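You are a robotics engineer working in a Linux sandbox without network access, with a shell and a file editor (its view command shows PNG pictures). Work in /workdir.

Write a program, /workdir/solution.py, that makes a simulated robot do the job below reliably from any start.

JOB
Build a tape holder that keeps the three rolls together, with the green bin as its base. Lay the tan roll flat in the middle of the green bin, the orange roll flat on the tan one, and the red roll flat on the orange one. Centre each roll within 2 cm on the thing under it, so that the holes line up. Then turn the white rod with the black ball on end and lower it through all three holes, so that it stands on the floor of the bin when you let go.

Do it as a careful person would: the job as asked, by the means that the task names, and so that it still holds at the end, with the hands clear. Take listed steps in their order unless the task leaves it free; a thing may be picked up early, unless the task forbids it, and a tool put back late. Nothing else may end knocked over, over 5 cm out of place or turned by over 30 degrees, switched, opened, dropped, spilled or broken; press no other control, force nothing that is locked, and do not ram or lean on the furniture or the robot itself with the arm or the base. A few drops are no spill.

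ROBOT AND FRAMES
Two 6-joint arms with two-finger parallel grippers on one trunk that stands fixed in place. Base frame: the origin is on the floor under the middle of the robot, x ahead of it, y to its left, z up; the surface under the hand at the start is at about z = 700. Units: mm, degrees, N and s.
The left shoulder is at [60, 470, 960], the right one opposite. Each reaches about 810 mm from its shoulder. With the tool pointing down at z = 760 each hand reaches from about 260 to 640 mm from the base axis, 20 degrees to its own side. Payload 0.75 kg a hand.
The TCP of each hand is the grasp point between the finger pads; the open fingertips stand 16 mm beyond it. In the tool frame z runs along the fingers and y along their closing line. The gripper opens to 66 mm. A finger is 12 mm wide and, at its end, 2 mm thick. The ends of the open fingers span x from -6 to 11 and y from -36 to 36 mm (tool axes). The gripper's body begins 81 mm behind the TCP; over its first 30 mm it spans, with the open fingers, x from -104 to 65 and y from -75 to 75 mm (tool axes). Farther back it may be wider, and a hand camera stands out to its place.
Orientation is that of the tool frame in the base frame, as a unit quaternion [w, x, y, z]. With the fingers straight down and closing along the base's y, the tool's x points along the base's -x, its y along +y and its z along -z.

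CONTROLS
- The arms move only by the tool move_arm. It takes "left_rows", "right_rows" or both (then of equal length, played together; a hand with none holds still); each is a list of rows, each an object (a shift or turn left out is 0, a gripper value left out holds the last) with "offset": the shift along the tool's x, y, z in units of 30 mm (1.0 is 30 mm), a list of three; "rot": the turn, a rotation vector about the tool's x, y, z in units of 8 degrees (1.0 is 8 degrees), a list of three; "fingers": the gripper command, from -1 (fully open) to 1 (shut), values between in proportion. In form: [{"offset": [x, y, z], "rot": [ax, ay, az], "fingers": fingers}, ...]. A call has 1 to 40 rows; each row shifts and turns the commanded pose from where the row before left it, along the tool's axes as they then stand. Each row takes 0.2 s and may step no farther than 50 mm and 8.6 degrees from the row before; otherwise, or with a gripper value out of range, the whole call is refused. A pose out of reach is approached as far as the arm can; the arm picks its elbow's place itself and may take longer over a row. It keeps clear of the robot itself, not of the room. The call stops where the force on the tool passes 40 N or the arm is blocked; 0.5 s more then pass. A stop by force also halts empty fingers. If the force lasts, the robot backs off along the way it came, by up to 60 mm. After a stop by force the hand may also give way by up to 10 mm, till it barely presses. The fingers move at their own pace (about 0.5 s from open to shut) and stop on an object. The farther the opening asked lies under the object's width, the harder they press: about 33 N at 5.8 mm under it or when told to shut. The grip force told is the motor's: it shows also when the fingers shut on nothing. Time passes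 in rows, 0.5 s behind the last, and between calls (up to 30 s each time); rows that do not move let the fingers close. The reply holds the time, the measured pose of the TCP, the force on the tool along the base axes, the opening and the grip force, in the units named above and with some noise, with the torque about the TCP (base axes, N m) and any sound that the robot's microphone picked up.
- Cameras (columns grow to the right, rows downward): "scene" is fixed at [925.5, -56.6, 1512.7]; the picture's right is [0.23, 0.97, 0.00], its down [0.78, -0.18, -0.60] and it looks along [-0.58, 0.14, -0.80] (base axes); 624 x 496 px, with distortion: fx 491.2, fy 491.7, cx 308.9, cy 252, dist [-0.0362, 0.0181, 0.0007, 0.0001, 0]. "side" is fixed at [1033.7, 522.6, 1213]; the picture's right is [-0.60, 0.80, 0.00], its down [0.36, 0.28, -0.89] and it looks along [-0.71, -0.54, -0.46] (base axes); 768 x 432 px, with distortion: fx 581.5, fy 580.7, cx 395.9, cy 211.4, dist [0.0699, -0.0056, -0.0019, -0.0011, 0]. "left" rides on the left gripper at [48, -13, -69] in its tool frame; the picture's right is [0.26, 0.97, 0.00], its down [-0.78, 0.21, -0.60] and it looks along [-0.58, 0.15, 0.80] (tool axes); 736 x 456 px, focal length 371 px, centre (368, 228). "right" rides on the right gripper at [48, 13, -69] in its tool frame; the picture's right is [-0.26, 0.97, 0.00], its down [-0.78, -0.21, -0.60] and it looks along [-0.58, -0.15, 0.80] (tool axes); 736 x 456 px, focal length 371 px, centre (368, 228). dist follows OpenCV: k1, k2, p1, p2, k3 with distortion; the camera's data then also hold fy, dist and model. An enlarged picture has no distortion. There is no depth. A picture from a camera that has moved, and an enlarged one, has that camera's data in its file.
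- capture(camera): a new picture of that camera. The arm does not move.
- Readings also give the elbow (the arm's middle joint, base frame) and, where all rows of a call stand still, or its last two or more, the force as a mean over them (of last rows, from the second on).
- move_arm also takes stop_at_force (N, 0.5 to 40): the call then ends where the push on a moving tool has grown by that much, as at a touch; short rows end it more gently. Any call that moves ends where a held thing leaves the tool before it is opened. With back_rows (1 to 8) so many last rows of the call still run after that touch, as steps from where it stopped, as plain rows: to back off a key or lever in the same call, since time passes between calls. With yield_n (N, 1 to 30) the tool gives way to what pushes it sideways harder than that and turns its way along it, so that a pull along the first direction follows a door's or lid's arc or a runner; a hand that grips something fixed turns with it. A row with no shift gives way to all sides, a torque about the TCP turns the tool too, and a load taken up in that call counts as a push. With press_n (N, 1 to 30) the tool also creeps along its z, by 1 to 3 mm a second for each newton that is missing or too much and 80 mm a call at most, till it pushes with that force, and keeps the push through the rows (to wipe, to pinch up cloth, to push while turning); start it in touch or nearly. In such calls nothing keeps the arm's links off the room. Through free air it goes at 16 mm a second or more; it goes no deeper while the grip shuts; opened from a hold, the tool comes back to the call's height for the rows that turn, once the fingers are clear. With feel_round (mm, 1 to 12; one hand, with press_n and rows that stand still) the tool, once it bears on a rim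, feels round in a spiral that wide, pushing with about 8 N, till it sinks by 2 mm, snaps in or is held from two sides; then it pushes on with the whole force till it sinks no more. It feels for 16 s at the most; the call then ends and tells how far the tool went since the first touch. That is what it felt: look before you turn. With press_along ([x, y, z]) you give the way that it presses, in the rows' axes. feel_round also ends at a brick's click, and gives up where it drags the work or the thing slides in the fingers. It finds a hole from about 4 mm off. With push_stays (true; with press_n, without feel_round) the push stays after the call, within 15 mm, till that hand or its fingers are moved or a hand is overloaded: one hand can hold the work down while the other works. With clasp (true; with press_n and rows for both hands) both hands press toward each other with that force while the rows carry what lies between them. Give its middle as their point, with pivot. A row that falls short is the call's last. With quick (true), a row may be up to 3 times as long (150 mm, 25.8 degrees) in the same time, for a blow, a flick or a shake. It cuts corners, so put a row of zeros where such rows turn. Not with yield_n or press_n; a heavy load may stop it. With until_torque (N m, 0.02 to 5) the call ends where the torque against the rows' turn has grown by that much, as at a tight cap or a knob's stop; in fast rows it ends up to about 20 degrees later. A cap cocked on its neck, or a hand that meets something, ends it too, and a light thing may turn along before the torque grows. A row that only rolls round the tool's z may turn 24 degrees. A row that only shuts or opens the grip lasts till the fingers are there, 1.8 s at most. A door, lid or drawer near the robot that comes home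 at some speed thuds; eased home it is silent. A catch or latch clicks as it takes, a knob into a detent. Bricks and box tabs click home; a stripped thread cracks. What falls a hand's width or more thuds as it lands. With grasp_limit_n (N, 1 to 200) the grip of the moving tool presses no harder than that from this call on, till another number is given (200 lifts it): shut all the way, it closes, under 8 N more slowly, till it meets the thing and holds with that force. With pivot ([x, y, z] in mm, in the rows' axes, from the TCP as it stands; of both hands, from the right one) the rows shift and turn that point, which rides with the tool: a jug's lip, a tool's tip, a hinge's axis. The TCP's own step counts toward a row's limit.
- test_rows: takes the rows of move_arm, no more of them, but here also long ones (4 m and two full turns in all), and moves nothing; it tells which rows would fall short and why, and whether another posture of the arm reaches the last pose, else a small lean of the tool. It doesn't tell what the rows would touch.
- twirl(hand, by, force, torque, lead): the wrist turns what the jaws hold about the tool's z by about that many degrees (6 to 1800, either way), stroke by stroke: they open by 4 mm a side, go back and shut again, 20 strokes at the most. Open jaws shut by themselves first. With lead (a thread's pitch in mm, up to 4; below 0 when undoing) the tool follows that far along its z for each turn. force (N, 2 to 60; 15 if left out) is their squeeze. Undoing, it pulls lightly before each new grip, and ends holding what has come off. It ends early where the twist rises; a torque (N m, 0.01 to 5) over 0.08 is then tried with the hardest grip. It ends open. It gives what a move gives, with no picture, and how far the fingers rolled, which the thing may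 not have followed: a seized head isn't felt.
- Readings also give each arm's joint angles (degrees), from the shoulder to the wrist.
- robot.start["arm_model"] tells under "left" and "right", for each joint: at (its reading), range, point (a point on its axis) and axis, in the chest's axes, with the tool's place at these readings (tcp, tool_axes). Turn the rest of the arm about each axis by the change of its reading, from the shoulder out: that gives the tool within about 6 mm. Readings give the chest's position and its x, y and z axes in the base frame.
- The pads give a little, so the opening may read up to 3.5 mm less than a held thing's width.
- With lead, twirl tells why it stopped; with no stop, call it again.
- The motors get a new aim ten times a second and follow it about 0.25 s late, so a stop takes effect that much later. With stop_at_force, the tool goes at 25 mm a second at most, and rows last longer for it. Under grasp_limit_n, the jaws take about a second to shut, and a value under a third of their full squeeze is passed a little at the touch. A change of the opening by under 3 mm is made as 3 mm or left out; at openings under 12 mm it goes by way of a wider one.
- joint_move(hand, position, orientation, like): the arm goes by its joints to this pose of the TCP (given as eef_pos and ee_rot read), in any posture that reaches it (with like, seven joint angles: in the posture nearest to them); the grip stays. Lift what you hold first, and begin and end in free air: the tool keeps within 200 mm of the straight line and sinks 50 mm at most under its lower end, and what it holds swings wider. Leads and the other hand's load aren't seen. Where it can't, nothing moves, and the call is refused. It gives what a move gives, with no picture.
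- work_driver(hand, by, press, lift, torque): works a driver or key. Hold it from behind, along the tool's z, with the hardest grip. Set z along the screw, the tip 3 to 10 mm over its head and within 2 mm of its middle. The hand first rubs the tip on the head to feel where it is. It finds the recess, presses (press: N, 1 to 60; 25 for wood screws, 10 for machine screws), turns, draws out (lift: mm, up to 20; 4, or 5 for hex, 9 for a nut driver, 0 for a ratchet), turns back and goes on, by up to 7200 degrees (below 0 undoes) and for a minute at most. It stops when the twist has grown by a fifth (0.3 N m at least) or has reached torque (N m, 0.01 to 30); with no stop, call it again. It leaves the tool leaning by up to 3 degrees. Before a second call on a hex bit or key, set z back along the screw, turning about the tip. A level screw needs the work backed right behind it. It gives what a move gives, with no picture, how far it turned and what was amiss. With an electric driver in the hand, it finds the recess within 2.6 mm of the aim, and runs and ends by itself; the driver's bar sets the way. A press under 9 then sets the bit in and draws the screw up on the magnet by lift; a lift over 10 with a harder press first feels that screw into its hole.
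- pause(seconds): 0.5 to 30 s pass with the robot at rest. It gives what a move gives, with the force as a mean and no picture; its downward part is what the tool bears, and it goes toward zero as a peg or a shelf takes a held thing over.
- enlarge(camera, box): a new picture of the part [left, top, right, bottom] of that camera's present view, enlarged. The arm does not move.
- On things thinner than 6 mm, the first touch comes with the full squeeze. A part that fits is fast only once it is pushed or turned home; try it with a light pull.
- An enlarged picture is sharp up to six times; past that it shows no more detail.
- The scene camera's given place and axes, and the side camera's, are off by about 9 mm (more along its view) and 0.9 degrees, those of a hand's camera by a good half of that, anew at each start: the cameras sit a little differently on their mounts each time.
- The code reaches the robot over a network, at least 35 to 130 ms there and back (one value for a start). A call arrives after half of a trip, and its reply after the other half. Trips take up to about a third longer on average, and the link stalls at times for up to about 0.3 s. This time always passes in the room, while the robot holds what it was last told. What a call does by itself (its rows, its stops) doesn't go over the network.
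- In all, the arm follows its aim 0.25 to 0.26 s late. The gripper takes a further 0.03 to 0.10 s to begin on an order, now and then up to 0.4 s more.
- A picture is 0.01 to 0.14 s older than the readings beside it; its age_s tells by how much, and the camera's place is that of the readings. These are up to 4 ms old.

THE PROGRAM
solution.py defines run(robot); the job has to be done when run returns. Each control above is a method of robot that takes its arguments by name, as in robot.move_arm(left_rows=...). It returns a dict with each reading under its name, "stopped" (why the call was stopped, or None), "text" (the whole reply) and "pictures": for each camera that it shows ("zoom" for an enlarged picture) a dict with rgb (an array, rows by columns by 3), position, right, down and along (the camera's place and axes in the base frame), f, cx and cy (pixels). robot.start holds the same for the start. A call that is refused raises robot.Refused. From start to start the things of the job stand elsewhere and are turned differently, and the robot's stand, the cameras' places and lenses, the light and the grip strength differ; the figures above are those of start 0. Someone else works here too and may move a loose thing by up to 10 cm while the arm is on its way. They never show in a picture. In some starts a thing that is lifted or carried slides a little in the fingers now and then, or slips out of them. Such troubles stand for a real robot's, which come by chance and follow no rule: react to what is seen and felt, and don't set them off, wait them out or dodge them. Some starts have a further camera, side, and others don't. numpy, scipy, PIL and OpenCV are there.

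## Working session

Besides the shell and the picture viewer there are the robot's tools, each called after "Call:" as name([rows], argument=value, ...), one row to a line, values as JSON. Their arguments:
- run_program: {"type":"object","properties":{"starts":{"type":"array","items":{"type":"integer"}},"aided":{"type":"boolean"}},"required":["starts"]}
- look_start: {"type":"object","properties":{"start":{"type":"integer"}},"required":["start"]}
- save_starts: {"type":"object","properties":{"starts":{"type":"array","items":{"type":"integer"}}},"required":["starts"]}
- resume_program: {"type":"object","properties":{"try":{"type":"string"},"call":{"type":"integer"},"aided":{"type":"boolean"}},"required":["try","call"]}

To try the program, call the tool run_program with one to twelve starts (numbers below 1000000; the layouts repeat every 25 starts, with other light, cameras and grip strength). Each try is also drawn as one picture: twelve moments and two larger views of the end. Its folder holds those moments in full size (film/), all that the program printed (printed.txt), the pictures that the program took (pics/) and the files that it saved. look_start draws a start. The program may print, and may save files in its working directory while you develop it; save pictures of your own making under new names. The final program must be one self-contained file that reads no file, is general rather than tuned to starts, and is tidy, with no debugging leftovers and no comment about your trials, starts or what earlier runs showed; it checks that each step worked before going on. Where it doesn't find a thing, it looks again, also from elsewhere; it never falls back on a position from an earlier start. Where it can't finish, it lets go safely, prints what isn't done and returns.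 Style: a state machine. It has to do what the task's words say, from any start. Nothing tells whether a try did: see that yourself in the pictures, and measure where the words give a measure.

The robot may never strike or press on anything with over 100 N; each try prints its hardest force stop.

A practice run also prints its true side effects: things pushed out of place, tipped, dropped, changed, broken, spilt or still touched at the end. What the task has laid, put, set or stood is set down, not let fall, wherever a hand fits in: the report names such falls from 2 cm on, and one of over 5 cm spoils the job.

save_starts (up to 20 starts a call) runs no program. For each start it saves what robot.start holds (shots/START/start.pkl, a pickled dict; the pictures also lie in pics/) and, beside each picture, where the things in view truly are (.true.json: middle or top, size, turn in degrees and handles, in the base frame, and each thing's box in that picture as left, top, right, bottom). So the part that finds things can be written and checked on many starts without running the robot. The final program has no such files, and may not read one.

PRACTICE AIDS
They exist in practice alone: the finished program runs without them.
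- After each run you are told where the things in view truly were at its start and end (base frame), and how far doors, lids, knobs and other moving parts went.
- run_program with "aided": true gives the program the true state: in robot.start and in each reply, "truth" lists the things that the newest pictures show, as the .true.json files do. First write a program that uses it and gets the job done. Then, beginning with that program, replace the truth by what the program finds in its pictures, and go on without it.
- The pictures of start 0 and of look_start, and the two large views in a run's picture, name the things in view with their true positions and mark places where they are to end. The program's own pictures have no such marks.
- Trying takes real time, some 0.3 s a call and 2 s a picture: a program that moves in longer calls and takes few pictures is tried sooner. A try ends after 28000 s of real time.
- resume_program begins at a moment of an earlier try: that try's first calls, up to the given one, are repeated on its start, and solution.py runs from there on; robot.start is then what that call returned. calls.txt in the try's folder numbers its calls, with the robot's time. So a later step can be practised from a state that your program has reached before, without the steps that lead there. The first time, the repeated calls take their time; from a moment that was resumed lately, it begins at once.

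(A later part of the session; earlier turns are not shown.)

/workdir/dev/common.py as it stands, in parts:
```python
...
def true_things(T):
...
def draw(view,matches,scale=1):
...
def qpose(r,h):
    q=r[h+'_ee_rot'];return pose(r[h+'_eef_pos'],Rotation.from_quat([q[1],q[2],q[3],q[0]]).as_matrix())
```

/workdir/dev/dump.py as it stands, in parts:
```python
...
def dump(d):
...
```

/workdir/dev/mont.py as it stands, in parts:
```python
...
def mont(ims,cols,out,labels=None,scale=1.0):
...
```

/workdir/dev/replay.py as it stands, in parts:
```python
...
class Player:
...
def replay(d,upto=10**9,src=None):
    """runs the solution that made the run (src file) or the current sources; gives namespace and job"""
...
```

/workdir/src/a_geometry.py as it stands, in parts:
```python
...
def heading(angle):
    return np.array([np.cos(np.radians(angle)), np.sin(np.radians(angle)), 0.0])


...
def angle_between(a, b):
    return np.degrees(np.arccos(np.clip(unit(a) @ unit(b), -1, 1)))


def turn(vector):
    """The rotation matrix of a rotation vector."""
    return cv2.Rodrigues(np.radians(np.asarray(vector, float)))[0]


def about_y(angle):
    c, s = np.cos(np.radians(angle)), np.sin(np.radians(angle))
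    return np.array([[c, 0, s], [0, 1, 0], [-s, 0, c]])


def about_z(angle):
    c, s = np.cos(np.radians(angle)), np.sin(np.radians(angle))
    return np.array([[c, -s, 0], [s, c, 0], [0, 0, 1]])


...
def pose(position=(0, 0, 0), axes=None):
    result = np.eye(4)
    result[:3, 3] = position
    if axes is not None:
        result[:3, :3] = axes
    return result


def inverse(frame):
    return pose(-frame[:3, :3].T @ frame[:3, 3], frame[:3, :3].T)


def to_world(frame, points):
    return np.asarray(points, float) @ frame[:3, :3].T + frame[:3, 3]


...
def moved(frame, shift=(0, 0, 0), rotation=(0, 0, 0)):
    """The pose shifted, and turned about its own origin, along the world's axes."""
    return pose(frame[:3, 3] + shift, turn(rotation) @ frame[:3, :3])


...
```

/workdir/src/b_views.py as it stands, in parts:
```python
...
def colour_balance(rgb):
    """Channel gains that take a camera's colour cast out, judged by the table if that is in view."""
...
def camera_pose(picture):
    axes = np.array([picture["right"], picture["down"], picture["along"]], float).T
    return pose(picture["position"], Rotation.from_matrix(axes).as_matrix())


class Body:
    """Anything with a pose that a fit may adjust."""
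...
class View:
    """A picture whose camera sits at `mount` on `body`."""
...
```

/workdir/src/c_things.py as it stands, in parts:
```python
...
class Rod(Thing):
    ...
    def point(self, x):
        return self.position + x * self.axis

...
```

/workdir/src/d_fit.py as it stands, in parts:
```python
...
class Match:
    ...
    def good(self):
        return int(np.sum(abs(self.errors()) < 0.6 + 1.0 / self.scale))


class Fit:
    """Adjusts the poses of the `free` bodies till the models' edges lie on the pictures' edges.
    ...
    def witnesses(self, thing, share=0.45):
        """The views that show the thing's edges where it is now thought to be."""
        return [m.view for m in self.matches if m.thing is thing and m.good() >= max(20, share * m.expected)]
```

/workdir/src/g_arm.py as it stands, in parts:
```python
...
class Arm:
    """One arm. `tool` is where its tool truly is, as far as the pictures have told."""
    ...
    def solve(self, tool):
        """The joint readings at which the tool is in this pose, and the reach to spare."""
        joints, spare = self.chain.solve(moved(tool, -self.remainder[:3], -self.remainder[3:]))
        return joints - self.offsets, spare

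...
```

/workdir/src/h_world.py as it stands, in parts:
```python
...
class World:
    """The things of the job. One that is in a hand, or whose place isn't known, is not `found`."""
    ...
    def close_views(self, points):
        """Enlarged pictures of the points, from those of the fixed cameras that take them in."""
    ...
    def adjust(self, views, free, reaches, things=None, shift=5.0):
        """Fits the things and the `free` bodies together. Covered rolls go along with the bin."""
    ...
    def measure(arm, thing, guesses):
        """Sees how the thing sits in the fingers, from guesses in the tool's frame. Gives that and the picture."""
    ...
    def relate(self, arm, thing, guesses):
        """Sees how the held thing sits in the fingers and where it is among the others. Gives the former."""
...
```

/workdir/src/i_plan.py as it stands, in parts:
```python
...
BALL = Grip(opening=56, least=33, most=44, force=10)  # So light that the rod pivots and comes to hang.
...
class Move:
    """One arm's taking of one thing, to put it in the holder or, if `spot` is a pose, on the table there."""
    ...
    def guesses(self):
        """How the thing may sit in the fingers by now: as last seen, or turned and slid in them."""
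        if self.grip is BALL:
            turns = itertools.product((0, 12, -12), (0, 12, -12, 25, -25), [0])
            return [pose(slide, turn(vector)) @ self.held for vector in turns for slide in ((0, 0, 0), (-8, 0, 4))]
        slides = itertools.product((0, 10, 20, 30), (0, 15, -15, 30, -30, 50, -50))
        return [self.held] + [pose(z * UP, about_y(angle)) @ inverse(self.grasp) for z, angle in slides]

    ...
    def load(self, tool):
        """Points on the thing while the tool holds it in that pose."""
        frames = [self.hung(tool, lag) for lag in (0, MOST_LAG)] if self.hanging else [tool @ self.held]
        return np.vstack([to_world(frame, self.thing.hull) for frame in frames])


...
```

```bash
cd /workdir && ls runs | tail -40; cat runs/031_start221/diag.txt | cut -c1-260 | tail -50; cat dev/foot.py dev/m2.py
```

```text
022_start19
022_start22
022_start8
023_start100
023_start101
023_start102
023_start103
023_start104
023_start105
023_start106
023_start107
023_start108
023_start109
023_start110
023_start111
024_start11
024_start2
025_start11
025_start2
026_start212
026_start213
026_start214
026_start215
026_start216
026_start217
026_start218
026_start219
026_start220
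026_start221
026_start222
026_start223
027_start215
028_start215
029_start215
030_start215
031_start214
031_start219
031_start221
031_start222
032_start222
[ 14] survey  ->PLAN     gauge[-21.2  13.9] green[0. 0. 0.] tan[0.3 0.4 0. ] orange[-0.7  0.1 -0. ] red[-0.9 -0.5  0. ] rod[ 1.  -0.5  0. ] holder 1
[ 14] plan    ->APPROACH tan roll left  pick[444.  48.   0.  -0.] opening 44
[ 22] approach->GRASP    w44.0 tool[396.9 221.3 776.7] off[-0.2 -0.3  0.4  0.5 -0.6 -3.9] rem[-0.1 -0.1 -0. ] true[351.0, 218.0, 724.0] tilt0 est-true[ 0.4 -1.   0. ] tilt0.0
      probe w16.5 phase-3.8
      probe w17.3 phase-7.2
      probe w15.7 phase0.9
[ 32] grasp   ->LIFT     w15.7 tool[396.4 224.8 730.7] true[353.0, 218.0, 724.0] tilt0 est-true[-1.8 -1.7  0. ] tilt0.0 phase0.9
[ 34] lift    ->CARRY    w15.7 tool[392.9 225.7 763.6] true[350.0, 218.0, 757.0] tilt1 est-true[ 0.1 -1.4 -0.1] tilt0.7 held[  1.6 -43.6   7. ] ax[ -0.1  -0.4 -57.3]
[ 37] carry   ->ALIGN    w15.7 tool[358.6   7.5 836.3] true[350.0, 52.0, 828.0] tilt7 est-true[  0.1 164.6 -71.1] tilt0.7 at[551. 105.  -2.   8.] held[  1.6 -43.6   7. ] ax[ -0.1  -0.4 -57.3]
[ 44] align   ->LOWER    w15.7 tool[358.3   7.1 811.6] true[347.0, 50.0, 803.0] tilt8 est-true[ 0.3 -0.4  0.2] tilt8.1 inbin[-0. -1. 73.] ph0.0 held[  1.6 -44.1   6.4] ax[ -0.1   0.3 -57.3]
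[ 52] lower   ->RELEASE  w15.7 tool[356.    7.8 737.2] true[344.0, 49.0, 730.0] tilt0 est-true[0.1 0.8 0.4] tilt0.2 inbin[ 1. -2.  0.] ph0.0 held[  1.3 -43.7   7.2] ax[  0.3  -0.3 -57.3]
[ 57] release ->SURVEY   w26.7 tool[355.5   7.5 791. ] true[345.0, 46.0, 730.0] tilt0 est-true[-0.2  0.1  0.3] tilt0.0 inbin[-1. -2.  0.] ph-1.0
[ 62] survey  ->PLAN     gauge[-0.3  2.3] green[0. 0. 0.] tan[0.1 0.2 0.3] orange[-0.6  0.7  0. ] red[-0.4 -0.3  0. ] rod[ 1.1 -0.2  0. ] holder 2
[ 62] plan    ->APPROACH orange roll right  pick[489. -43.   0.   0.] opening 44
[ 72] approach->GRASP    w44.0 tool[ 405.5 -119.5  777. ] off[-1.1 -1.6  2.9  3.9 -3.1 -2.7] rem[-0.2 -0.4 -0.1] true[362.0, -125.0, 725.0] tilt0 est-true[-1.2  1.8  0. ] tilt0.0
      probe w18.6 phase15.4
      probe w15.7 phase0.5
[ 78] grasp   ->LIFT     w15.7 tool[ 404.8 -129.8  731.4] true[363.0, -123.0, 725.0] tilt0 est-true[-2.1  0.3  0. ] tilt0.0 phase0.5
[ 80] lift    ->CARRY    w15.7 tool[ 403.8 -129.5  764.4] true[362.0, -123.0, 759.0] tilt1 est-true[-0.9  3.1 -1.9] tilt0.5 held[-1.3 43.8  7.6] ax[  0.4   0.8 -57.3]
[ 85] carry   ->ALIGN    w15.7 tool[356.2   2.6 833.4] true[342.0, 42.0, 827.0] tilt7 est-true[  19.1 -161.9  -69.9] tilt0.5 at[555.  40.   2.  -7.] held[-1.3 43.8  7.6] ax[  0.4   0.8 -57.3]
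[ 92] align   ->LOWER    w15.7 tool[356.1   4.  819.5] true[345.0, 46.0, 811.0] tilt8 est-true[-0.1  0.3 -0.2] tilt8.0 inbin[-1. -2. 81.] ph-1.0 held[-1.  44.1  7.1] ax[  0.2   0.2 -57.3]
[100] lower   ->RELEASE  w15.7 tool[354.9   3.1 785.8] true[342.0, 45.0, 779.0] tilt0 est-true[0.2 0.3 0.2] tilt0.0 inbin[-0.9 -3.  49. ] ph0.0 held[-0.6 44.1  6.5] ax[ -0.2  -0.2 -57.3]
[105] release ->SURVEY   w26.7 tool[353.2   3.3 841.3] true[342.0, 45.0, 779.0] tilt0 est-true[-0.2  0.4  0.3] tilt0.0 inbin[-0.9 -3.  49. ] ph0.0
[110] survey  ->PLAN     gauge[-0.3  1.5] green[0. 0. 0.] tan[ 0.2 -0.2  0.3] orange[0.6 0.1 0.3] red[-1.  -1.4  0. ] rod[ 0.8 -0.7  0. ] holder 3
[110] plan    ->APPROACH red roll right  pick[483.  62.  -0. -10.] opening 44
[118] approach->GRASP    w43.7 tool[ 495.8 -264.6  780.9] off[-1.4 -1.2  2.1  4.2 -2.2 -2.8] rem[ 0.1  0.  -0. ] true[527.0, -233.0, 724.0] tilt0 est-true[-1.  -1.4  0. ] tilt0.0
      probe w16.2 phase2.4
[122] grasp   ->LIFT     w16.2 tool[ 501.2 -271.5  736.6] true[527.0, -233.0, 724.0] tilt0 est-true[-1.  -1.4  0. ] tilt0.0 phase2.4
[124] lift    ->CARRY    w16.2 tool[ 497.9 -272.2  767.8] true[523.0, -234.0, 756.0] tilt1 est-true[-1.2 -0.9 -1. ] tilt0.7 held[ 6.  44.2 11.6] ax[-10.    0.2 -56.4]
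[129] carry   ->ALIGN    w16.2 tool[347.3   1.2 878.4] true[339.0, 47.0, 868.0] tilt0 est-true[ 182.8 -281.9 -113. ] tilt0.7 at[551.  59.   0. -10.] held[ 6.  44.2 11.6] ax[-10.    0.2 -56.4]
[132] align   ->LOWER    w16.2 tool[343.3   2.9 880.8] true[339.0, 47.0, 868.0] tilt0 est-true[-0.4  0.1  0.6] tilt0.2 inbin[ -2.9  -6.1 138. ] ph17.0 held[ 6.4 44.3 11. ] ax[-10.1  -0.1 -56.4]
[140] lower   ->RELEASE  w16.2 tool[346.9   0.6 840.1] true[342.0, 45.0, 828.0] tilt0 est-true[ 0.4 -0.   0.3] tilt0.2 inbin[-0.9 -3.  98. ] ph16.0 held[ 6.8 44.3 10.8] ax[-10.6  -0.1 -56.3]
[145] release ->SURVEY   w34.3 tool[337.2   0.6 896. ] true[342.0, 45.0, 828.0] tilt0 est-true[-0.1  0.2  0.3] tilt0.0 inbin[-0.9 -3.  98. ] ph16.0
[150] survey  ->PLAN     gauge[-0.5  1.5] green[0. 0. 0.] tan[ 0.2 -0.2  0.3] orange[ 0.5 -0.9  0.3] red[ 0.6 -0.   0.3] rod[-0.3 -0.2  0. ] holder 4
[150] plan    ->APPROACH rod left  pick[557. -65.   8.   0.] opening 56
[158] approach->GRASP    w55.6 tool[534.  192.6 768.8] off[-0.3 -0.4  0.3  0.7 -0.  -3.5] rem[-0.1  0.  -0. ] true[603.0, 230.0, 721.0] tilt0 est-true[-0.3 -0.2  0. ] tilt0.0
[161] grasp   ->LIFT     w38.9 tool[541. 185. 723.] true[603.0, 229.0, 721.0] tilt0 est-true[-0.3  0.8  0. ] tilt0.0
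[162] lift    ->UPEND    w37.8 tool[540.2 190.8 907.4] true[548.0, 183.0, 825.0] tilt88 est-true[  54.7   46.8 -104. ] tilt0.0 hang11 ball[5.  0.  3.6]
[167] upend   ->CARRY    w37.3 tool[523.4 196.1 921.2] true[533.0, 184.0, 841.0] tilt100 est-true[-4.6 -7.9 -0.5] tilt74.8 at[ 539. -150.   -0.   29.] hang14 ball[-1.8  1.4  0.6]
[172] carry   ->ALIGN    w37.3 tool[ 344.2   44.  1071.5] true[353.0, 49.0, 990.0] tilt85 est-true[ 175.4  127.1 -149.5] tilt74.8 at[ 514. -146.    3.   14.] hang14 ball[-1.8  1.4  0.6]
[179] align   ->LOWER    w37.3 tool[ 343.    44.1 1049.3] true[344.0, 47.0, 969.0] tilt90 est-true[-0.6 -0.3 -2.1] tilt89.0 inbin[ -3.   -1.1 239. ] ph0.0 hang18 ball[-1.4  0.4 -0.1]
[196] lower   ->RELEASE  w37.0 tool[341.8  42.6 886.9] true[341.0, 44.0, 806.0] tilt90 est-true[ 4.2 -0.9  0.5] tilt88.0 inbin[ 0.1 -4.  76. ] ph1.0 hang19 ball[-0.3 -0.5 -1.8]
[202] release ->SURVEY   w55.1 tool[342.6  64.4 940.2] true[341.0, 44.0, 806.0] tilt90 est-true[ 0.8 -0.3  0.3] tilt88.5 inbin[ 0.1 -4.  76. ] ph17.0
The tape holder is built.
[207] survey  ->DONE     gauge[-0.8  1.7] green[0. 0. 0.] tan[ 0.2 -0.2  0.3] orange[-0.5  0.1  0.3] red[-0.5 -0.   0.3] rod[ 0.5 -0.2 -0.1] holder 5
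"""foot.py RUN...: true foot offset from the holes while the rod goes in"""
from common import *
for run in sys.argv[1:]:
    L=pickle.load(open(f'/workdir/runs/{run}/log.pkl','rb'));T={};out=[];last=None
    for i,(n,kw,r) in enumerate(L):
        if not isinstance(r,dict): continue
        for t in r.get('truth') or []: T[t['name']]=t
        rod=T.get('downrod')
        if n=='enlarge' and rod and rod['tilt']>70 and rod['centre'][2]>790 and 'warning tape roll' in T:
            c=np.array(rod['centre']);ax=about_z(rod['yaw'])@about_y(-rod['tilt'])@[1,0,0];foot=c-100*ax
            o=foot[:2]-T['warning tape roll']['centre'][:2]
            s='%d:z%.0f(%.0f,%.0f)t%d'%(i,foot[2]-706,o[0],o[1],90-rod['tilt'])
            if np.hypot(*o)<40 and s.split(':')[1]!=last: out.append(s);last=s.split(':')[1]
    print(run,' '.join(out))
"""measures the held rod in the dumped pictures with the current source"""
from common import *
from PIL import Image
D=pickle.load(open('rodheld.pkl','rb'));ims=[];labels=[]
class A: tool=np.eye(4)
for r in D:
    if r['tube']!=(sys.argv[1]=='tube'): continue
    pic=dict(r['meta'],rgb=np.array(Image.open(r['file']).convert('RGB')))
    v=View(pic,Body(np.eye(4)),r['gains'],r['mount']);A.view=staticmethod(lambda:v);rod=Rod()
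    G=r['guesses']
    if r['tube']: G=[r['nominal']]+G[1:]
    try: held=World.measure(A,rod,G)[0]
    except Trouble: held=None
    def show(h):
        if h is None: return 'NOT SEEN'.ljust(30)
        ref=r['nominal'] if r['tube'] else G[0]
        x=to_local(ref,PAD)[0]
        return f"at{to_world(h,[x,0,0])-to_world(ref,[x,0,0])} ax{turn_vector(turn_onto(ref[:3,0],h[:3,0]))}".ljust(48)
    m=Match(v,rod,1.5)
    np.set_printoptions(precision=1)
    print(r['run'],r['n'],'old',show(r['held']),'new',show(held),m.good(),m.expected)
    if len(sys.argv)>2 and f"{r['run']}:{r['n']}" in sys.argv[2:]: ims.append(draw(v,[m]));labels.append(f"{r['run']}:{r['n']}")
if ims: mont(ims,2,'/tmp/m.png',labels)
```

```bash
cd /workdir && cat runs/026_start221/printed.txt; sed -n '/^1[5-9][0-9]\|^2[0-9][0-9]/p' runs/026_start221/calls.txt | cut -c1-140 | head -120; ls runs/026_start221/pics | tail -90 | tr '\n' ' '; cat dev/pv.py
```

```text
Trouble in APPROACH: the right hand's camera doesn't show the orange roll where it was
Trouble in LOWER: the rod has caught on something
The tape holder is built.
150 167.8 s enlarge
151 168.0 s capture
152 168.9 s enlarge
153 169.0 s enlarge
154 171.1 s move_arm
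155 171.1 s capture
156 172.0 s enlarge
157 172.1 s enlarge
158 174.4 s move_arm
159 174.5 s capture
160 175.4 s enlarge
161 175.5 s enlarge
162 177.5 s move_arm
163 177.6 s capture
164 178.5 s enlarge
165 178.6 s enlarge
166 180.5 s move_arm
167 180.6 s capture
168 181.4 s enlarge
169 181.5 s enlarge
170 183.4 s move_arm
171 183.5 s capture
172 184.5 s enlarge
173 184.6 s enlarge
174 186.3 s move_arm
175 188.3 s move_arm
176 188.4 s capture
177 188.5 s enlarge
178 188.6 s enlarge
179 195.5 s move_arm
180 195.5 s enlarge
181 195.6 s enlarge
182 196.2 s capture
183 196.3 s capture
184 201.9 s move_arm
185 202.0 s capture
186 202.1 s capture
187 203.1 s enlarge
188 203.2 s enlarge
189 203.2 s enlarge
190 203.3 s enlarge
191 203.9 s capture
192 205.6 s move_arm
193 205.6 s capture
194 207.5 s move_arm
195 207.6 s capture
196 209.8 s move_arm
197 214.2 s move_arm
198 215.6 s move_arm
199 224.3 s move_arm
200 226.9 s move_arm
201 227.0 s capture
202 229.0 s move_arm
203 233.3 s move_arm
204 233.4 s capture
205 233.4 s capture
206 234.3 s enlarge
207 234.4 s enlarge
208 234.6 s capture
209 235.3 s enlarge
210 235.4 s enlarge
211 237.7 s move_arm
212 237.8 s capture
213 238.5 s enlarge
214 238.6 s enlarge
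215 241.9 s move_arm
216 242.9 s move_arm
217 243.9 s move_arm
218 244.7 s move_arm
219 244.8 s capture
220 247.0 s move_arm
221 247.1 s capture
222 247.2 s capture
223 247.9 s enlarge
224 248.0 s enlarge
225 248.2 s capture
226 249.0 s enlarge
227 249.1 s enlarge
228 251.4 s move_arm
229 251.5 s capture
230 252.2 s enlarge
231 252.3 s enlarge
232 255.3 s move_arm
233 255.4 s capture
234 256.3 s enlarge
235 256.4 s enlarge
236 259.9 s move_arm
237 260.0 s capture
238 260.8 s enlarge
239 260.9 s enlarge
240 263.0 s move_arm
241 265.4 s move_arm
242 265.4 s capture
243 266.2 s enlarge
244 266.3 s enlarge
245 269.8 s move_arm
246 269.9 s capture
247 270.6 s enlarge
248 270.7 s enlarge
249 273.4 s move_arm
250 274.4 s move_arm
251 274.4 s capture
252 275.2 s enlarge
253 275.3 s enlarge
254 276.8 s move_arm
255 277.8 s move_arm
256 279.8 s move_arm
257 279.9 s capture
258 280.0 s enlarge
259 280.1 s enlarge
260 286.2 s move_arm
261 286.3 s enlarge
262 286.4 s enlarge
263 286.9 s capture
264 287.0 s capture
218_left.json 218_left.png 226_left.json 226_left.png 229_scene.json 229_scene.png 230_side.json 230_side.png 231_zoom.json 231_zoom.png 232_zoom.json 232_zoom.png 233_left.json 233_left.png 234_zoom.json 234_zoom.png 235_zoom.json 235_zoom.png 237_left.json 237_left.png 238_zoom.json 238_zoom.png 239_zoom.json 239_zoom.png 244_left.json 244_left.png 247_scene.json 247_scene.png 248_side.json 248_side.png 249_zoom.json 249_zoom.png 250_zoom.json 250_zoom.png 251_left.json 251_left.png 252_zoom.json 252_zoom.png 253_zoom.json 253_zoom.png 255_left.json 255_left.png 256_zoom.json 256_zoom.png 257_zoom.json 257_zoom.png 259_left.json 259_left.png 260_zoom.json 260_zoom.png 261_zoom.json 261_zoom.png 263_left.json 263_left.png 264_zoom.json 264_zoom.png 266_zoom.json 266_zoom.png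 269_left.json 269_left.png 270_zoom.json 270_zoom.png 271_zoom.json 271_zoom.png 273_left.json 273_left.png 274_zoom.json 274_zoom.png 275_zoom.json 275_zoom.png 278_left.json 278_left.png 279_zoom.json 279_zoom.png 281_zoom.json 281_zoom.png 285_left.json 285_left.png 286_zoom.json 286_zoom.png 287_zoom.json 287_zoom.png 289_zoom.json 289_zoom.png 290_zoom.json 290_zoom.png 291_scene.json 291_scene.png 292_side.json 292_side.png """pv.py RUN cols width picnumber... -> /tmp/m.png (by the pictures' own numbers)"""
import sys,glob,cv2,numpy as np
run,cols,w=sys.argv[1],int(sys.argv[2]),int(sys.argv[3]);h=int(w*0.72);ims=[]
for n in sys.argv[4:]:
    for f in sorted(glob.glob(f'/workdir/runs/{run}/pics/{int(n):03d}_*.png')):
        im=cv2.imread(f);s=min(w/im.shape[1],h/im.shape[0]);im=cv2.resize(im,None,fx=s,fy=s,interpolation=cv2.INTER_AREA)
        c=np.zeros((h,w,3),np.uint8);c[:im.shape[0],:im.shape[1]]=im[:h,:w]
        cv2.putText(c,f.split('/')[-1][:-4],(4,16),0,0.55,(0,255,255),2);ims.append(c)
while len(ims)%cols: ims.append(np.zeros_like(ims[0]))
cv2.imwrite('/tmp/m.png',np.vstack([np.hstack(ims[i:i+cols]) for i in range(0,len(ims),cols)]))
```

```bash
cd /workdir && cat runs/026_start221/pics/233_left.json; echo; cat runs/026_start221/pics/234_zoom.json; echo; python3 dev/pv.py 026_start221 3 600 226 231 232 233 234 235 237 238 239
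```

```text
{"position": [349.3, 9.9, 1152.3], "right": [-0.9808, -0.1951, 0.0106], "down": [-0.1782, 0.9154, 0.3611], "along": [-0.0801, 0.3522, -0.9325], "f": 370.9, "cx": 368.0, "cy": 228.0, "age_s": 0.04}
{"position": [953.7, -434.9, 1313.4], "right": [0.6391, 0.7691, 0.0], "down": [0.4658, -0.387, -0.7958], "along": [-0.6121, 0.5086, -0.6056], "f": 898.0, "cx": 330.6, "cy": 368.0, "age_s": 0.095}
```

View /tmp/m.png

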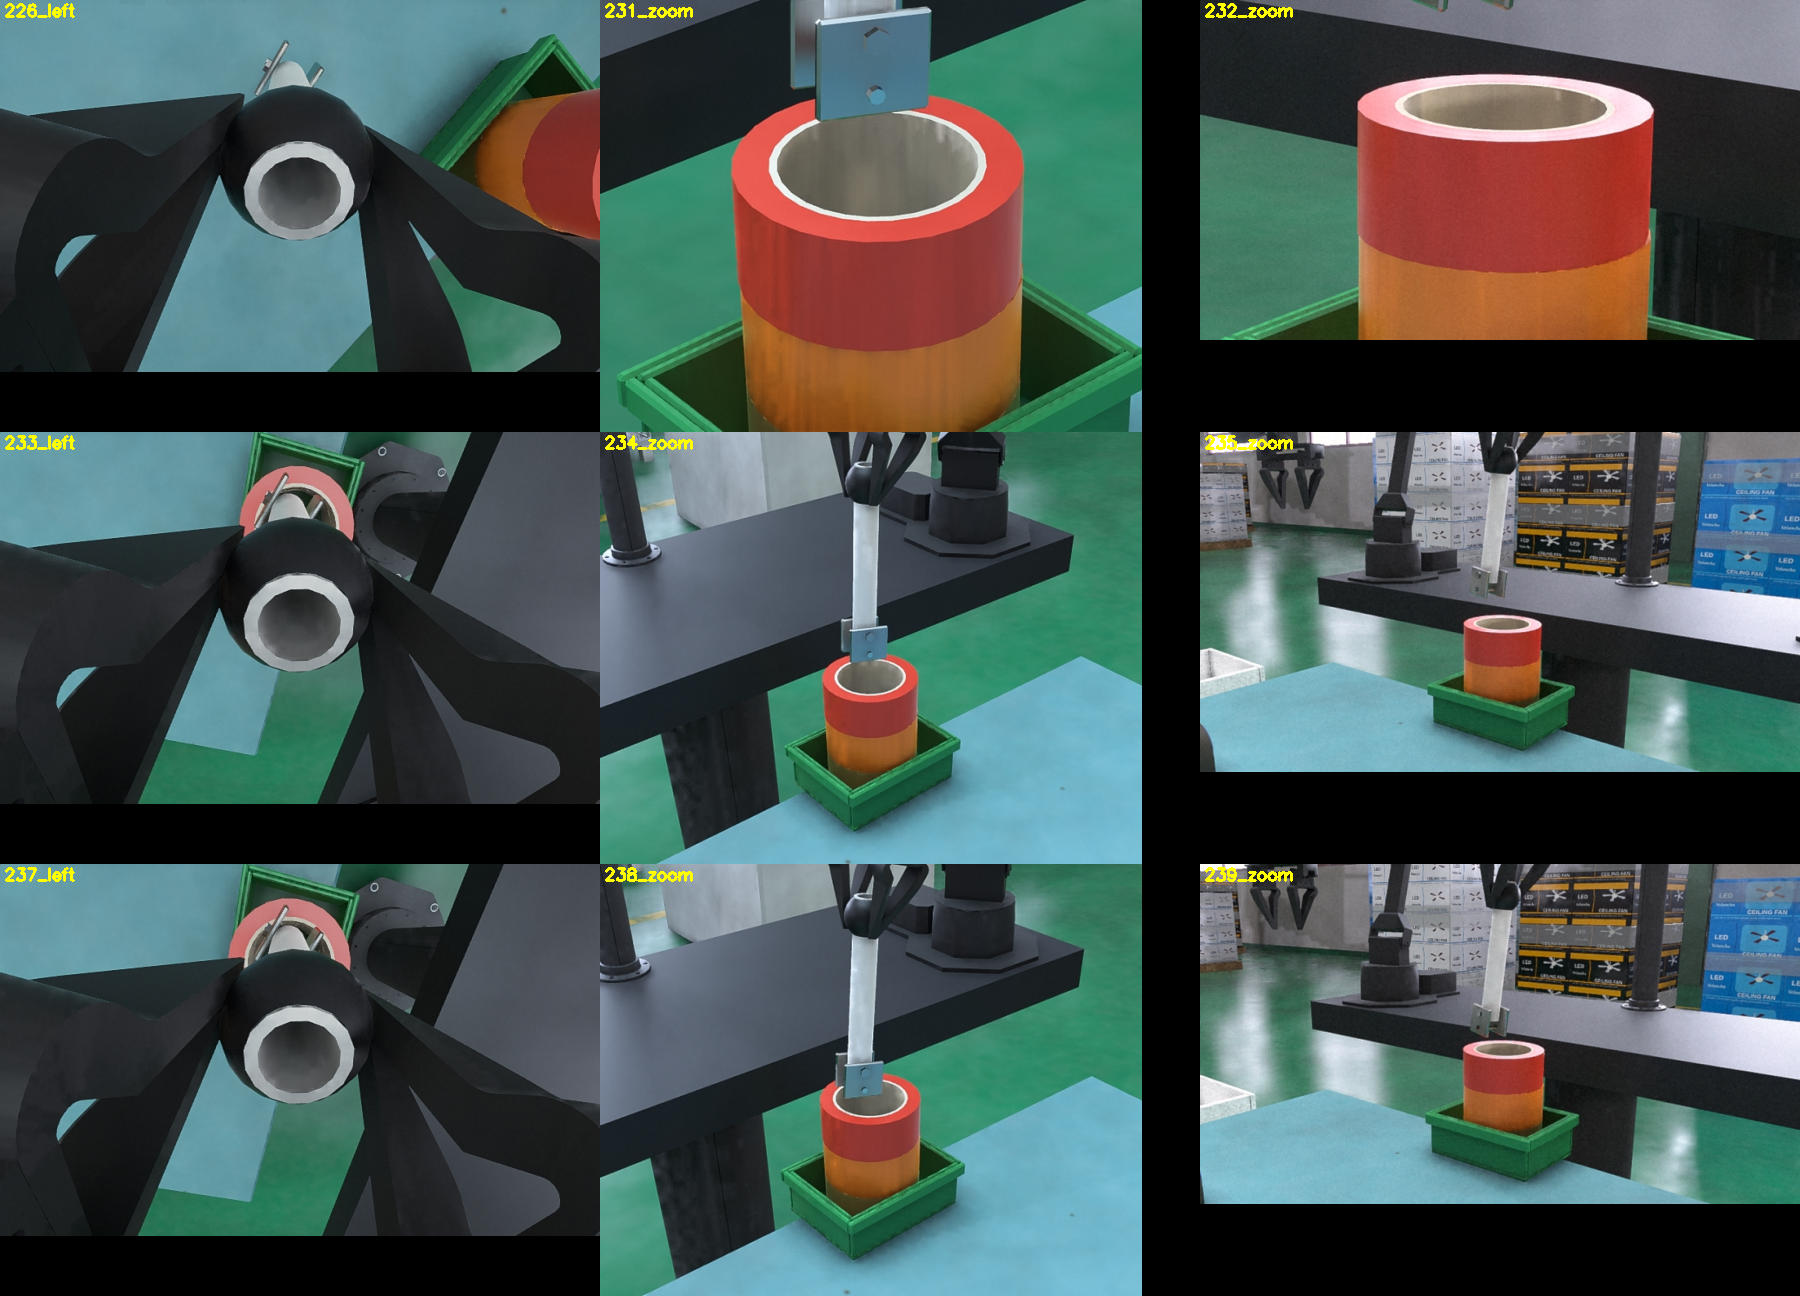

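```bash
cd /workdir/dev && cat > t221.py <<'EOF'
from replay import *
import io,contextlib
with contextlib.redirect_stdout(io.StringIO()):
    ns,job=replay('/workdir/runs/031_start221',172,'/workdir/runs/031_start221/solution.py' if len(sys.argv)>1 else None)
W=job.world;m=job.move;a=m.arm
print(W.robot.n, m.thing.name, m.hang)
state=dict(things={t.name:t.pose for t in W.order},views={k:(v.body.pose,v.gains) for k,v in W.views.items()},offsets=a.offsets,remainder=a.remainder,mount=a.mount,gains=a.gains,held=m.held,grasp=m.grasp,last_seen=a.last_seen)
pickle.dump(state,open('t221.pkl','wb'))
EOF
time python3 t221.py old
```

```text
172 rod 14.264122637622695
real	0m41.691s
user	0m41.570s
sys	0m0.329s
```

```bash
cd /workdir/dev && cat > t221b.py <<'EOF'
from replay import *
S=pickle.load(open('t221.pkl','rb'))
P=Player('/workdir/runs/031_start221',0)
D='/workdir/runs/026_start221/pics/'
def pic(n):
    f=glob.glob(D+'%03d_*.png'%n)[0];return dict(json.load(open(f[:-3]+'json')),rgb=np.array(Image.open(f).convert('RGB')))
class R:
    start=P.start;q=[]
    def capture(s,camera): return {'pictures':{camera:pic(s.q.pop(0))}}
    def enlarge(s,camera,box): return {'pictures':{'zoom':pic(s.q.pop(0))}}
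r=R();W=World(r);a=Arm(r,'left')
nominal=inverse(qpose(P.start,'left'))@camera_pose(P.start['pictures']['left'])
for t in W.order: t.pose=S['things'][t.name];t.found=t.laid=t is not W.rod
for k,v in W.views.items(): v.body.pose=S['views'][k][0]
W.aligned=W.anchored=True
a.offsets,a.remainder,a.sighted,a.last_seen=S['offsets'],S['remainder'],True,S['last_seen']
def setarm(n): a.joints=a.chain.solve(camera_pose(pic(n))@inverse(nominal))[0];a.width=37.3
# stack from the close pictures
r.q=[231,232];W.adjust(W.close_views(W.rolls[2].points),{},(8,4,2),[W.bin,*W.rolls],shift=6)
m=Move(W,a,W.rod,BALL,S['grasp'],0);m.held=S['held'];m.hanging=False
setarm(226);r.q=[226]
m.held=W.measure(a,W.rod,m.guesses())[0];print('hang',m.hang,'axis',W.rod.axis*57.3)
orig=World.adjust;keep={}
def adj(self,views,free,reaches,things=None,shift=5.0):
    print('   before axis',W.rod.axis*57.3)
    f=orig(self,views,free,reaches,things,shift);keep['f']=f;keep['v']=views
    print('   after axis',W.rod.axis*57.3,[(mm.good(),mm.expected) for mm in f.matches if mm.thing is W.rod]);return f
World.adjust=adj
ims=[]
for n in (233,237):
    setarm(n);r.q=[n,n+1,n+2]
    m.held=W.relate(a,W.rod,m.guesses())
    print(n,'hang',m.hang,'axis',W.rod.axis*57.3,'foot',W.rod.point(-100)-W.rolls[2].position)
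    ims+=[draw(v,keep['f'].matches) for v in keep['v']]
mont(ims,3,'/tmp/m.png',['']*len(ims))
EOF
time python3 t221b.py; cat mont.py
```

```text
hang 15.297067168515047 axis [-4.05 13.35 55.58]
   before axis [-0.63 -2.98 57.22]
   after axis [-0.05 -2.16 57.26] [(38, 62), (7, 40), (18, 71)]
   before axis [-0.05 -2.16 57.26]
   after axis [ 2.1 -2.7 57.2] [(31, 61), (8, 40), (21, 79)]
233 hang 17.12428779387388 axis [-0.05 -2.16 57.26] foot [ 3.4   6.09 59.05]
   before axis [ 0.69  1.37 57.28]
   after axis [-1.62  5.99 56.96] [(51, 73), (2, 35), (10, 74)]
   before axis [-1.62  5.99 56.96]
   after axis [-2.5  10.23 56.32] [(49, 93), (5, 45), (15, 78)]
237 hang 10.1087638565016 axis [-1.62  5.99 56.96] foot [  7.38 -21.49  40.65]
import sys,cv2,numpy as np
def mont(ims,cols,out,labels=None,scale=1.0):
    ims=[cv2.resize(i,None,fx=scale,fy=scale,interpolation=cv2.INTER_AREA) if scale!=1 else i.copy() for i in ims]
    h=max(i.shape[0] for i in ims);w=max(i.shape[1] for i in ims)
    rows=(len(ims)+cols-1)//cols
    M=np.zeros((rows*h,cols*w,3),np.uint8)
    for k,i in enumerate(ims):
        if labels: cv2.putText(i,str(labels[k]),(5,18),0,0.6,(0,255,255),2)
        M[k//cols*h:k//cols*h+i.shape[0],k%cols*w:k%cols*w+i.shape[1]]=i
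    cv2.imwrite(out,M)
if __name__=='__main__':
    out,cols,scale=sys.argv[1],int(sys.argv[2]),float(sys.argv[3])
    fs=sys.argv[4:]
    mont([cv2.imread(f) for f in fs],cols,out,[f.split('/')[-1][:-4] for f in fs],scale)
real	0m5.727s
user	0m5.700s
sys	0m0.117s
```

View /tmp/m.png

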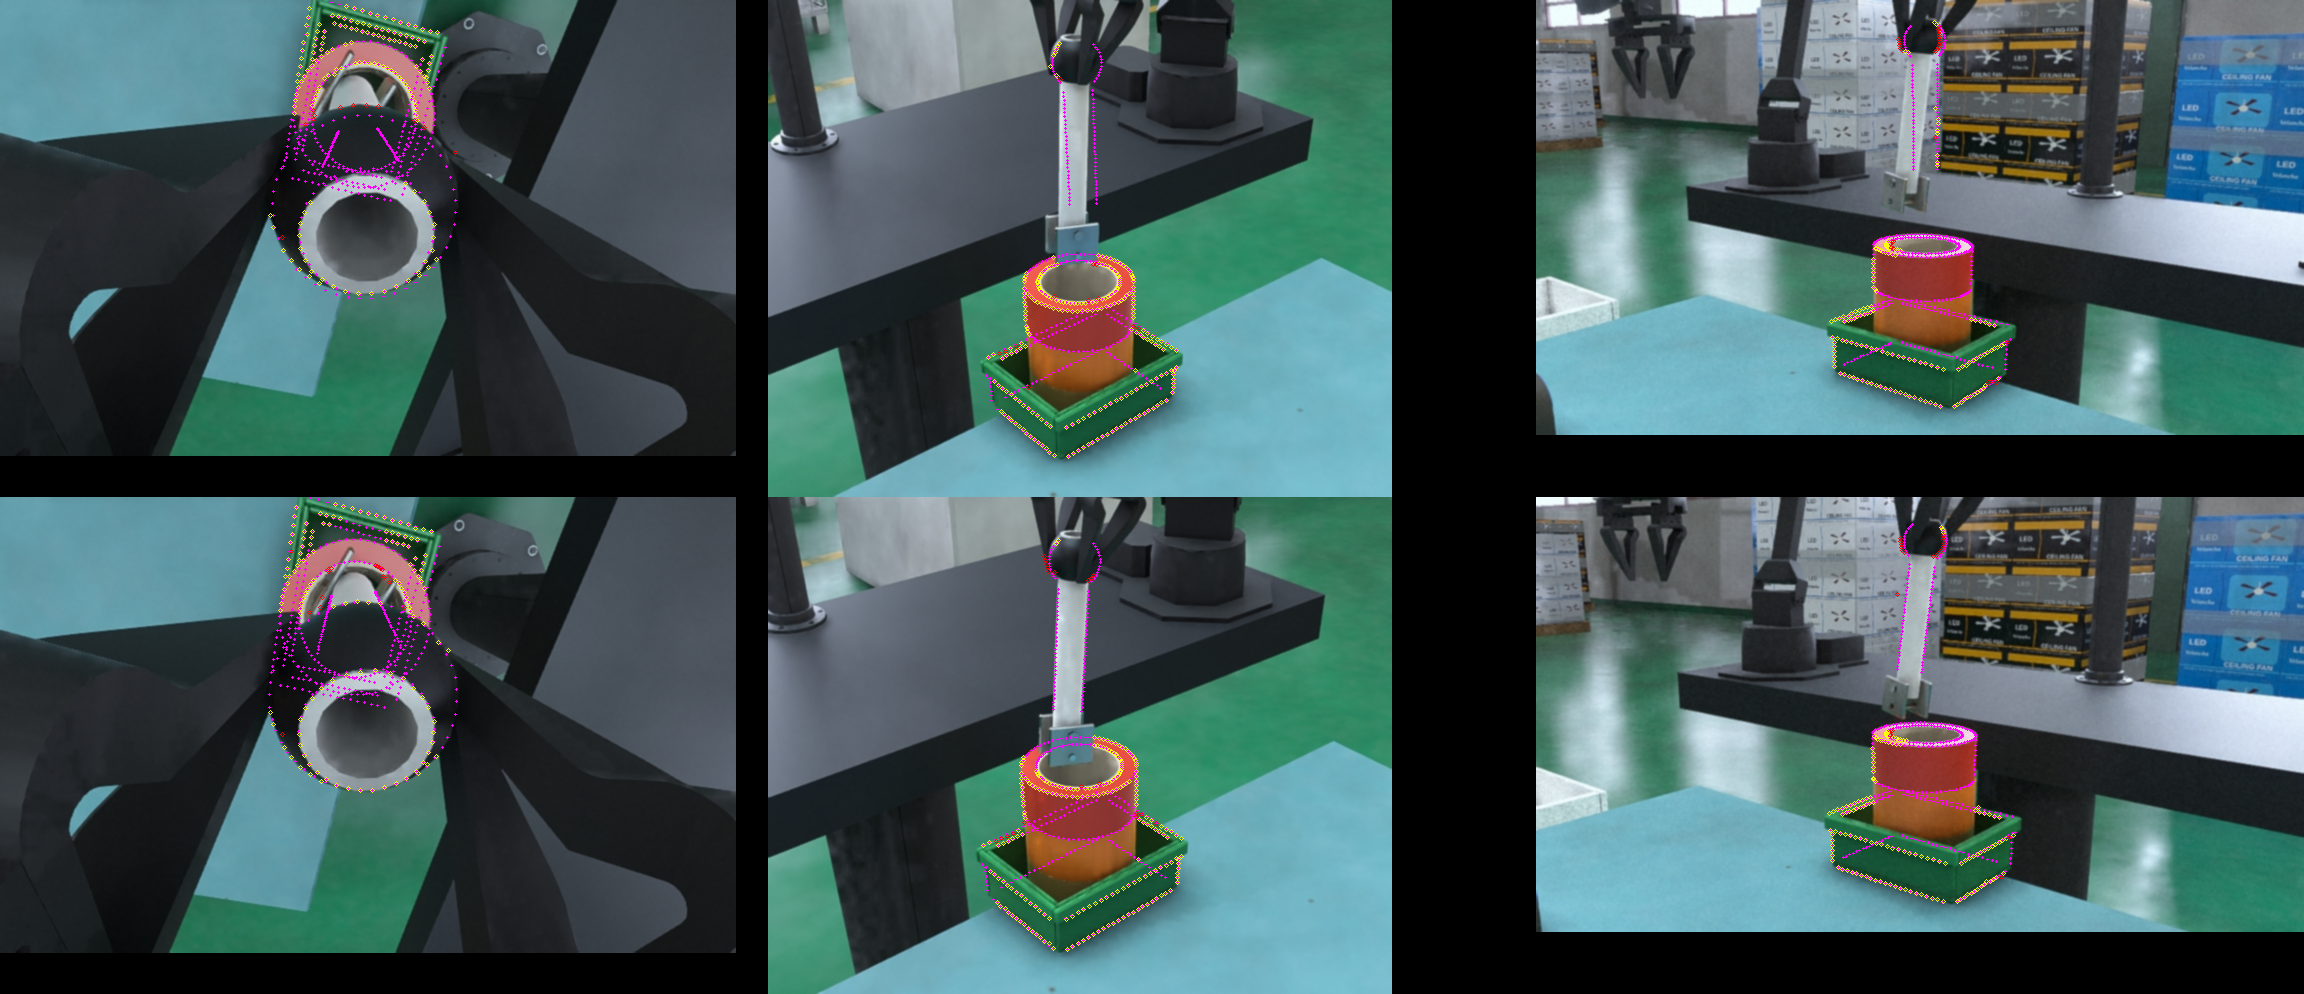

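```bash
cd /workdir/dev && cat > rodzoom.py <<'EOF'
"""collects fixed-camera close pictures of the hanging rod, with the truth"""
from replay import *
out=[]
for d in sorted(glob.glob('/workdir/runs/0*')):
    if not os.path.exists(d+'/log.pkl') or int(os.path.basename(d)[:3])<12: continue
    try: P=Player(d)
    except Exception as e: continue
    L=P.log
    if not L[0][2].get('truth'): continue
    T={};took=0
    for i,(n,kw,r) in enumerate(L):
        if not isinstance(r,dict): continue
        for t in r.get('truth') or []: T[t['name']]=t
        rod=T.get('downrod')
        if n=='capture' and kw['camera'] in('left','right') and rod and 70<rod['tilt']<110 and rod['centre'][2]>900 and i+1<len(L) and L[i+1][0]=='enlarge' and took<2:
            zs=[j for j in (i+1,i+2) if j<len(L) and L[j][0]=='enlarge']
            for j in zs:
                for t in L[j][2].get('truth') or []: T[t['name']]=t
            took+=1
            out.append(dict(run=os.path.basename(d),n=i,truth=list(T.values()),zooms=[(L[j][1]['camera'],L[j][2]['pictures']['zoom'],P.files[(j,'zoom')]) for j in zs],
                 gains={k:colour_balance(p['rgb']) for k,p in P.start['pictures'].items()}))
print(len(out),len({o['run'].split('_')[1] for o in out}))
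pickle.dump(out,open('rodzoom.pkl','wb'))
EOF
time python3 rodzoom.py
```

```text
156 43
real	0m6.895s
user	0m6.028s
sys	0m0.204s
```

```bash
cd /workdir/dev && cat > rz2.py <<'EOF'
from common import *
from PIL import Image
D=pickle.load(open('rodzoom.pkl','rb'))
rng=np.random.default_rng(0);res=[];ims=[];labels=[]
cache=pickle.load(open('rzcam.pkl','rb')) if os.path.exists('rzcam.pkl') else {}
for o in D[::2]:
    T=true_things(o['truth']);rod=T.pop('rod');t=rod.t
    if len(T)<4: continue
    true=pose(t['centre'],about_z(t['yaw'])@about_y(-t['tilt']))
    views=[]
    for cam,meta,f in o['zooms']:
        p=dict(meta,rgb=np.array(Image.open(f).convert('RGB')));v=View(p,Body(camera_pose(p)),o['gains'][cam])
        if f not in cache:
            Fit([(v,T[k]) for k in('bin','red','orange')],{v.body:[10,10,10,1,1,1]},(30,16,8,4,2),T.values());cache[f]=v.body.pose
        v.body.pose=cache[f];views.append(v)
    errs=[];wit=[]
    for k in range(4):
        ball=to_world(true,[82,0,0]);rod.pose=pose(ball+rng.normal(0,1.5,3),turn(5*heading(90*k+20)))@moved(true,-ball)
        fit=Fit([(v,rod) for v in views],{rod:[3,3,3,6,6,6]},(14,8,4,2,1.5),T.values())
        errs.append(angle_between(rod.axis,true[:3,0]));wit.append(len(fit.witnesses(rod)))
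    res.append((np.max(errs),np.mean(errs),np.mean(wit),len(views)))
    if np.max(errs)>2.5 or len(sys.argv)>1: print(o['run'],o['n'],np.round(errs,1),wit,[(m.good(),m.expected) for m in fit.matches])
    if np.max(errs)>2.5 and len(ims)<12: ims+=[draw(v,fit.matches) for v in views];labels+=[o['run']]*len(views)
pickle.dump(cache,open('rzcam.pkl','wb'))
res=np.array(res);print(len(res),'mean err',res[:,1].mean(),'bad',(res[:,0]>2.5).sum(),'witness',res[:,2].sum(),res[:,3].sum())
if ims: mont(ims,4,'/tmp/m.png',labels,0.7)
EOF
time python3 rz2.py
```

```text
013_start0 249 [ 2.6  9.4 11.5 11.3] [0, 0, 0, 0] [(25, 96), (6, 43)]
013_start4 191 [7.8 9.2 7.9 9. ] [2, 1, 2, 1] [(60, 63), (12, 77)]
014_start4 169 [0.6 1.  2.4 4. ] [1, 1, 1, 1] [(66, 76), (21, 80)]
014_start5 287 [2.2 5.4 0.5 0.4] [1, 1, 2, 2] [(62, 62), (33, 44)]
015_start11 160 [4.7 2.2 1.8 0.3] [1, 1, 1, 1] [(75, 81), (8, 39)]
015_start12 158 [4.9 2.8 2.  6. ] [1, 1, 1, 1] [(66, 95), (13, 40)]
015_start13 297 [3.7 0.8 5.5 0.9] [1, 2, 1, 2] [(44, 90), (68, 72)]
015_start14 254 [5.8 3.7 4.9 4.1] [1, 1, 1, 1] [(90, 92), (13, 73)]
015_start2 155 [1.6 2.2 4.9 5.6] [1, 1, 1, 1] [(74, 77), (5, 60)]
015_start3 190 [0.8 6.8 5.7 2.1] [1, 1, 1, 1] [(60, 63), (7, 68)]
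015_start6 161 [1.  4.8 1.  4.3] [1, 1, 1, 1] [(70, 105), (9, 36)]
015_start7 167 [3.4 0.3 1.9 0.4] [1, 1, 1, 1] [(9, 9), (75, 79)]
015_start9 233 [6.7 4.8 5.2 5.7] [0, 0, 0, 0] [(0, 29), (10, 44)]
016_start16 193 [5.3 6.4 3.4 2.3] [0, 0, 0, 0] [(27, 79), (4, 35)]
016_start17 160 [0.4 5.4 5.1 1.8] [2, 2, 2, 2] [(47, 93), (40, 80)]
016_start18 151 [6.5 1.5 4.5 3. ] [0, 1, 1, 1] [(7, 66), (35, 68)]
016_start19 525 [6.4 4.8 1.8 1.1] [1, 1, 2, 2] [(70, 87), (37, 68)]
016_start20 178 [9.2 4.  4.9 6. ] [0, 0, 0, 0] [(7, 39), (11, 50)]
016_start22 192 [1.3 4.6 2.3 1.4] [1, 1, 1, 1] [(21, 48), (35, 43)]
016_start23 153 [5.  1.4 1.4 5.7] [1, 1, 1, 1] [(51, 52), (12, 52)]
016_start24 162 [4.1 3.5 6.  0.9] [1, 1, 1, 1] [(23, 78), (47, 76)]
017_start22 699 [3.5 2.5 5.9 4.4] [1, 0, 1, 1] [(47, 54)]
017_start34 153 [4.5 3.4 6.  4.2] [1, 1, 1, 1] [(51, 78)]
017_start35 191 [2.5 2.5 3.6 6.7] [1, 1, 1, 1] [(64, 82)]
017_start38 128 [6.9 5.1 5.  2.8] [0, 0, 0, 0] [(8, 59)]
019_start19 250 [3.1 4.2 6.9 5.1] [1, 1, 1, 1] [(69, 72)]
019_start22 195 [3.  3.3 3.6 3.3] [1, 0, 0, 1] [(35, 45)]
019_start26 140 [4.2 4.2 3.3 1.7] [0, 0, 1, 1] [(39, 40)]
019_start3 133 [1.8 5.6 1.3 5.9] [1, 1, 1, 1] [(49, 56)]
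019_start35 170 [0.8 5.1 1.9 3.6] [1, 1, 1, 1] [(85, 93)]
019_start4 134 [1.3 0.8 1.2 3.9] [1, 1, 1, 1] [(59, 64)]
020_start0 202 [5.9 4.9 1.2 2.8] [1, 1, 1, 1] [(77, 97)]
020_start11 155 [3.1 3.9 7.3 4.5] [1, 1, 1, 1] [(79, 84)]
020_start12 149 [5.9 2.8 2.8 5.7] [1, 1, 1, 1] [(69, 96)]
020_start13 137 [1.9 4.6 6.7 9.4] [0, 1, 1, 1] [(60, 87)]
020_start2 195 [4.1 2.2 7.4 7.8] [1, 1, 1, 1] [(72, 73)]
020_start5 195 [5.7 4.1 6.7 3.5] [1, 1, 1, 1] [(61, 61)]
020_start6 129 [3.9 5.7 4.  4.3] [0, 0, 0, 0] [(16, 41)]
020_start7 142 [3.5 5.3 5.3 5. ] [0, 0, 0, 0] [(13, 28)]
020_start8 176 [6.  6.4 4.8 4.7] [1, 1, 1, 1] [(96, 102)]
020_start9 257 [6.  5.5 6.  5. ] [0, 0, 0, 0] [(0, 27)]
021_start11 143 [4.7 1.  3.4 1.8] [1, 1, 1, 1] [(74, 82)]
021_start12 145 [4.5 6.8 0.9 2.1] [1, 1, 1, 1] [(60, 85)]
021_start14 168 [ 1.2  3.7 12.5 10.7] [1, 1, 1, 1] [(83, 84)]
021_start15 241 [2.8 0.4 0.4 3.4] [1, 1, 1, 1] [(103, 111)]
021_start16 180 [1.9 2.  2.  5.5] [0, 0, 0, 0] [(14, 47)]
021_start17 130 [3.  5.6 3.8 3.3] [1, 1, 1, 1] [(50, 65)]
021_start18 140 [4.3 6.3 3.9 3.5] [0, 0, 0, 0] [(8, 40)]
021_start2 149 [2.  5.  1.7 2.5] [1, 1, 1, 1] [(69, 69)]
021_start35 170 [1.4 5.2 0.5 3.1] [1, 1, 1, 1] [(70, 93)]
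022_start10 222 [4.5 3.2 2.2 4.4] [1, 1, 1, 1] [(58, 67)]
022_start12 152 [3.3 6.1 3.1 6. ] [1, 1, 1, 1] [(63, 96)]
022_start15 153 [2.9 2.3 0.9 4.1] [1, 1, 1, 1] [(103, 111)]
022_start19 184 [4.3 3.2 3.4 2.4] [1, 1, 1, 1] [(73, 78)]
022_start22 225 [2.6 2.5 3.9 4.3] [0, 1, 0, 1] [(24, 29)]
022_start8 171 [7.  6.2 7.2 6.5] [1, 1, 1, 1] [(93, 98)]
023_start100 292 [4.5 4.4 4.5 4.5] [2, 2, 2, 2] [(64, 71), (62, 76)]
023_start101 197 [5.3 4.6 3.2 3.8] [0, 0, 0, 0] [(16, 90), (12, 53)]
023_start102 184 [2.7 2.8 3.5 2.8] [1, 1, 1, 1] [(86, 100), (17, 21)]
023_start104 177 [4.9 0.4 4.2 1.2] [0, 1, 0, 1] [(48, 71), (28, 77)]
023_start106 172 [2.2 1.6 2.  5.3] [1, 1, 1, 1] [(22, 38), (9, 48)]
023_start109 217 [3.5 0.2 4.2 0.6] [1, 2, 1, 2] [(26, 49), (33, 60)]
023_start111 171 [5.4 1.4 1.7 0.9] [1, 1, 1, 1] [(77, 111), (22, 61)]
024_start11 216 [5.1 1.4 3.1 0.4] [1, 1, 1, 1] [(58, 74), (6, 13)]
025_start11 260 [7.6 4.1 1.6 0.1] [1, 1, 1, 1] [(61, 74), (0, 48)]
025_start2 270 [4.1 2.8 6.8 7.4] [1, 1, 1, 1] [(73, 74), (7, 59)]
031_start214 233 [14.1 11.4 11.8 15. ] [1, 1, 1, 1] [(58, 60), (13, 83)]
031_start219 234 [4.3 6.  4.  2.7] [0, 0, 1, 0] [(25, 59), (13, 65)]
031_start221 173 [6.4 7.1 3.7 5.4] [0, 0, 0, 0] [(9, 40), (27, 82)]
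78 mean err 3.7029518535490333 bad 69 witness 74.0 121.0
real	0m41.368s
user	0m40.765s
sys	0m0.410s
```

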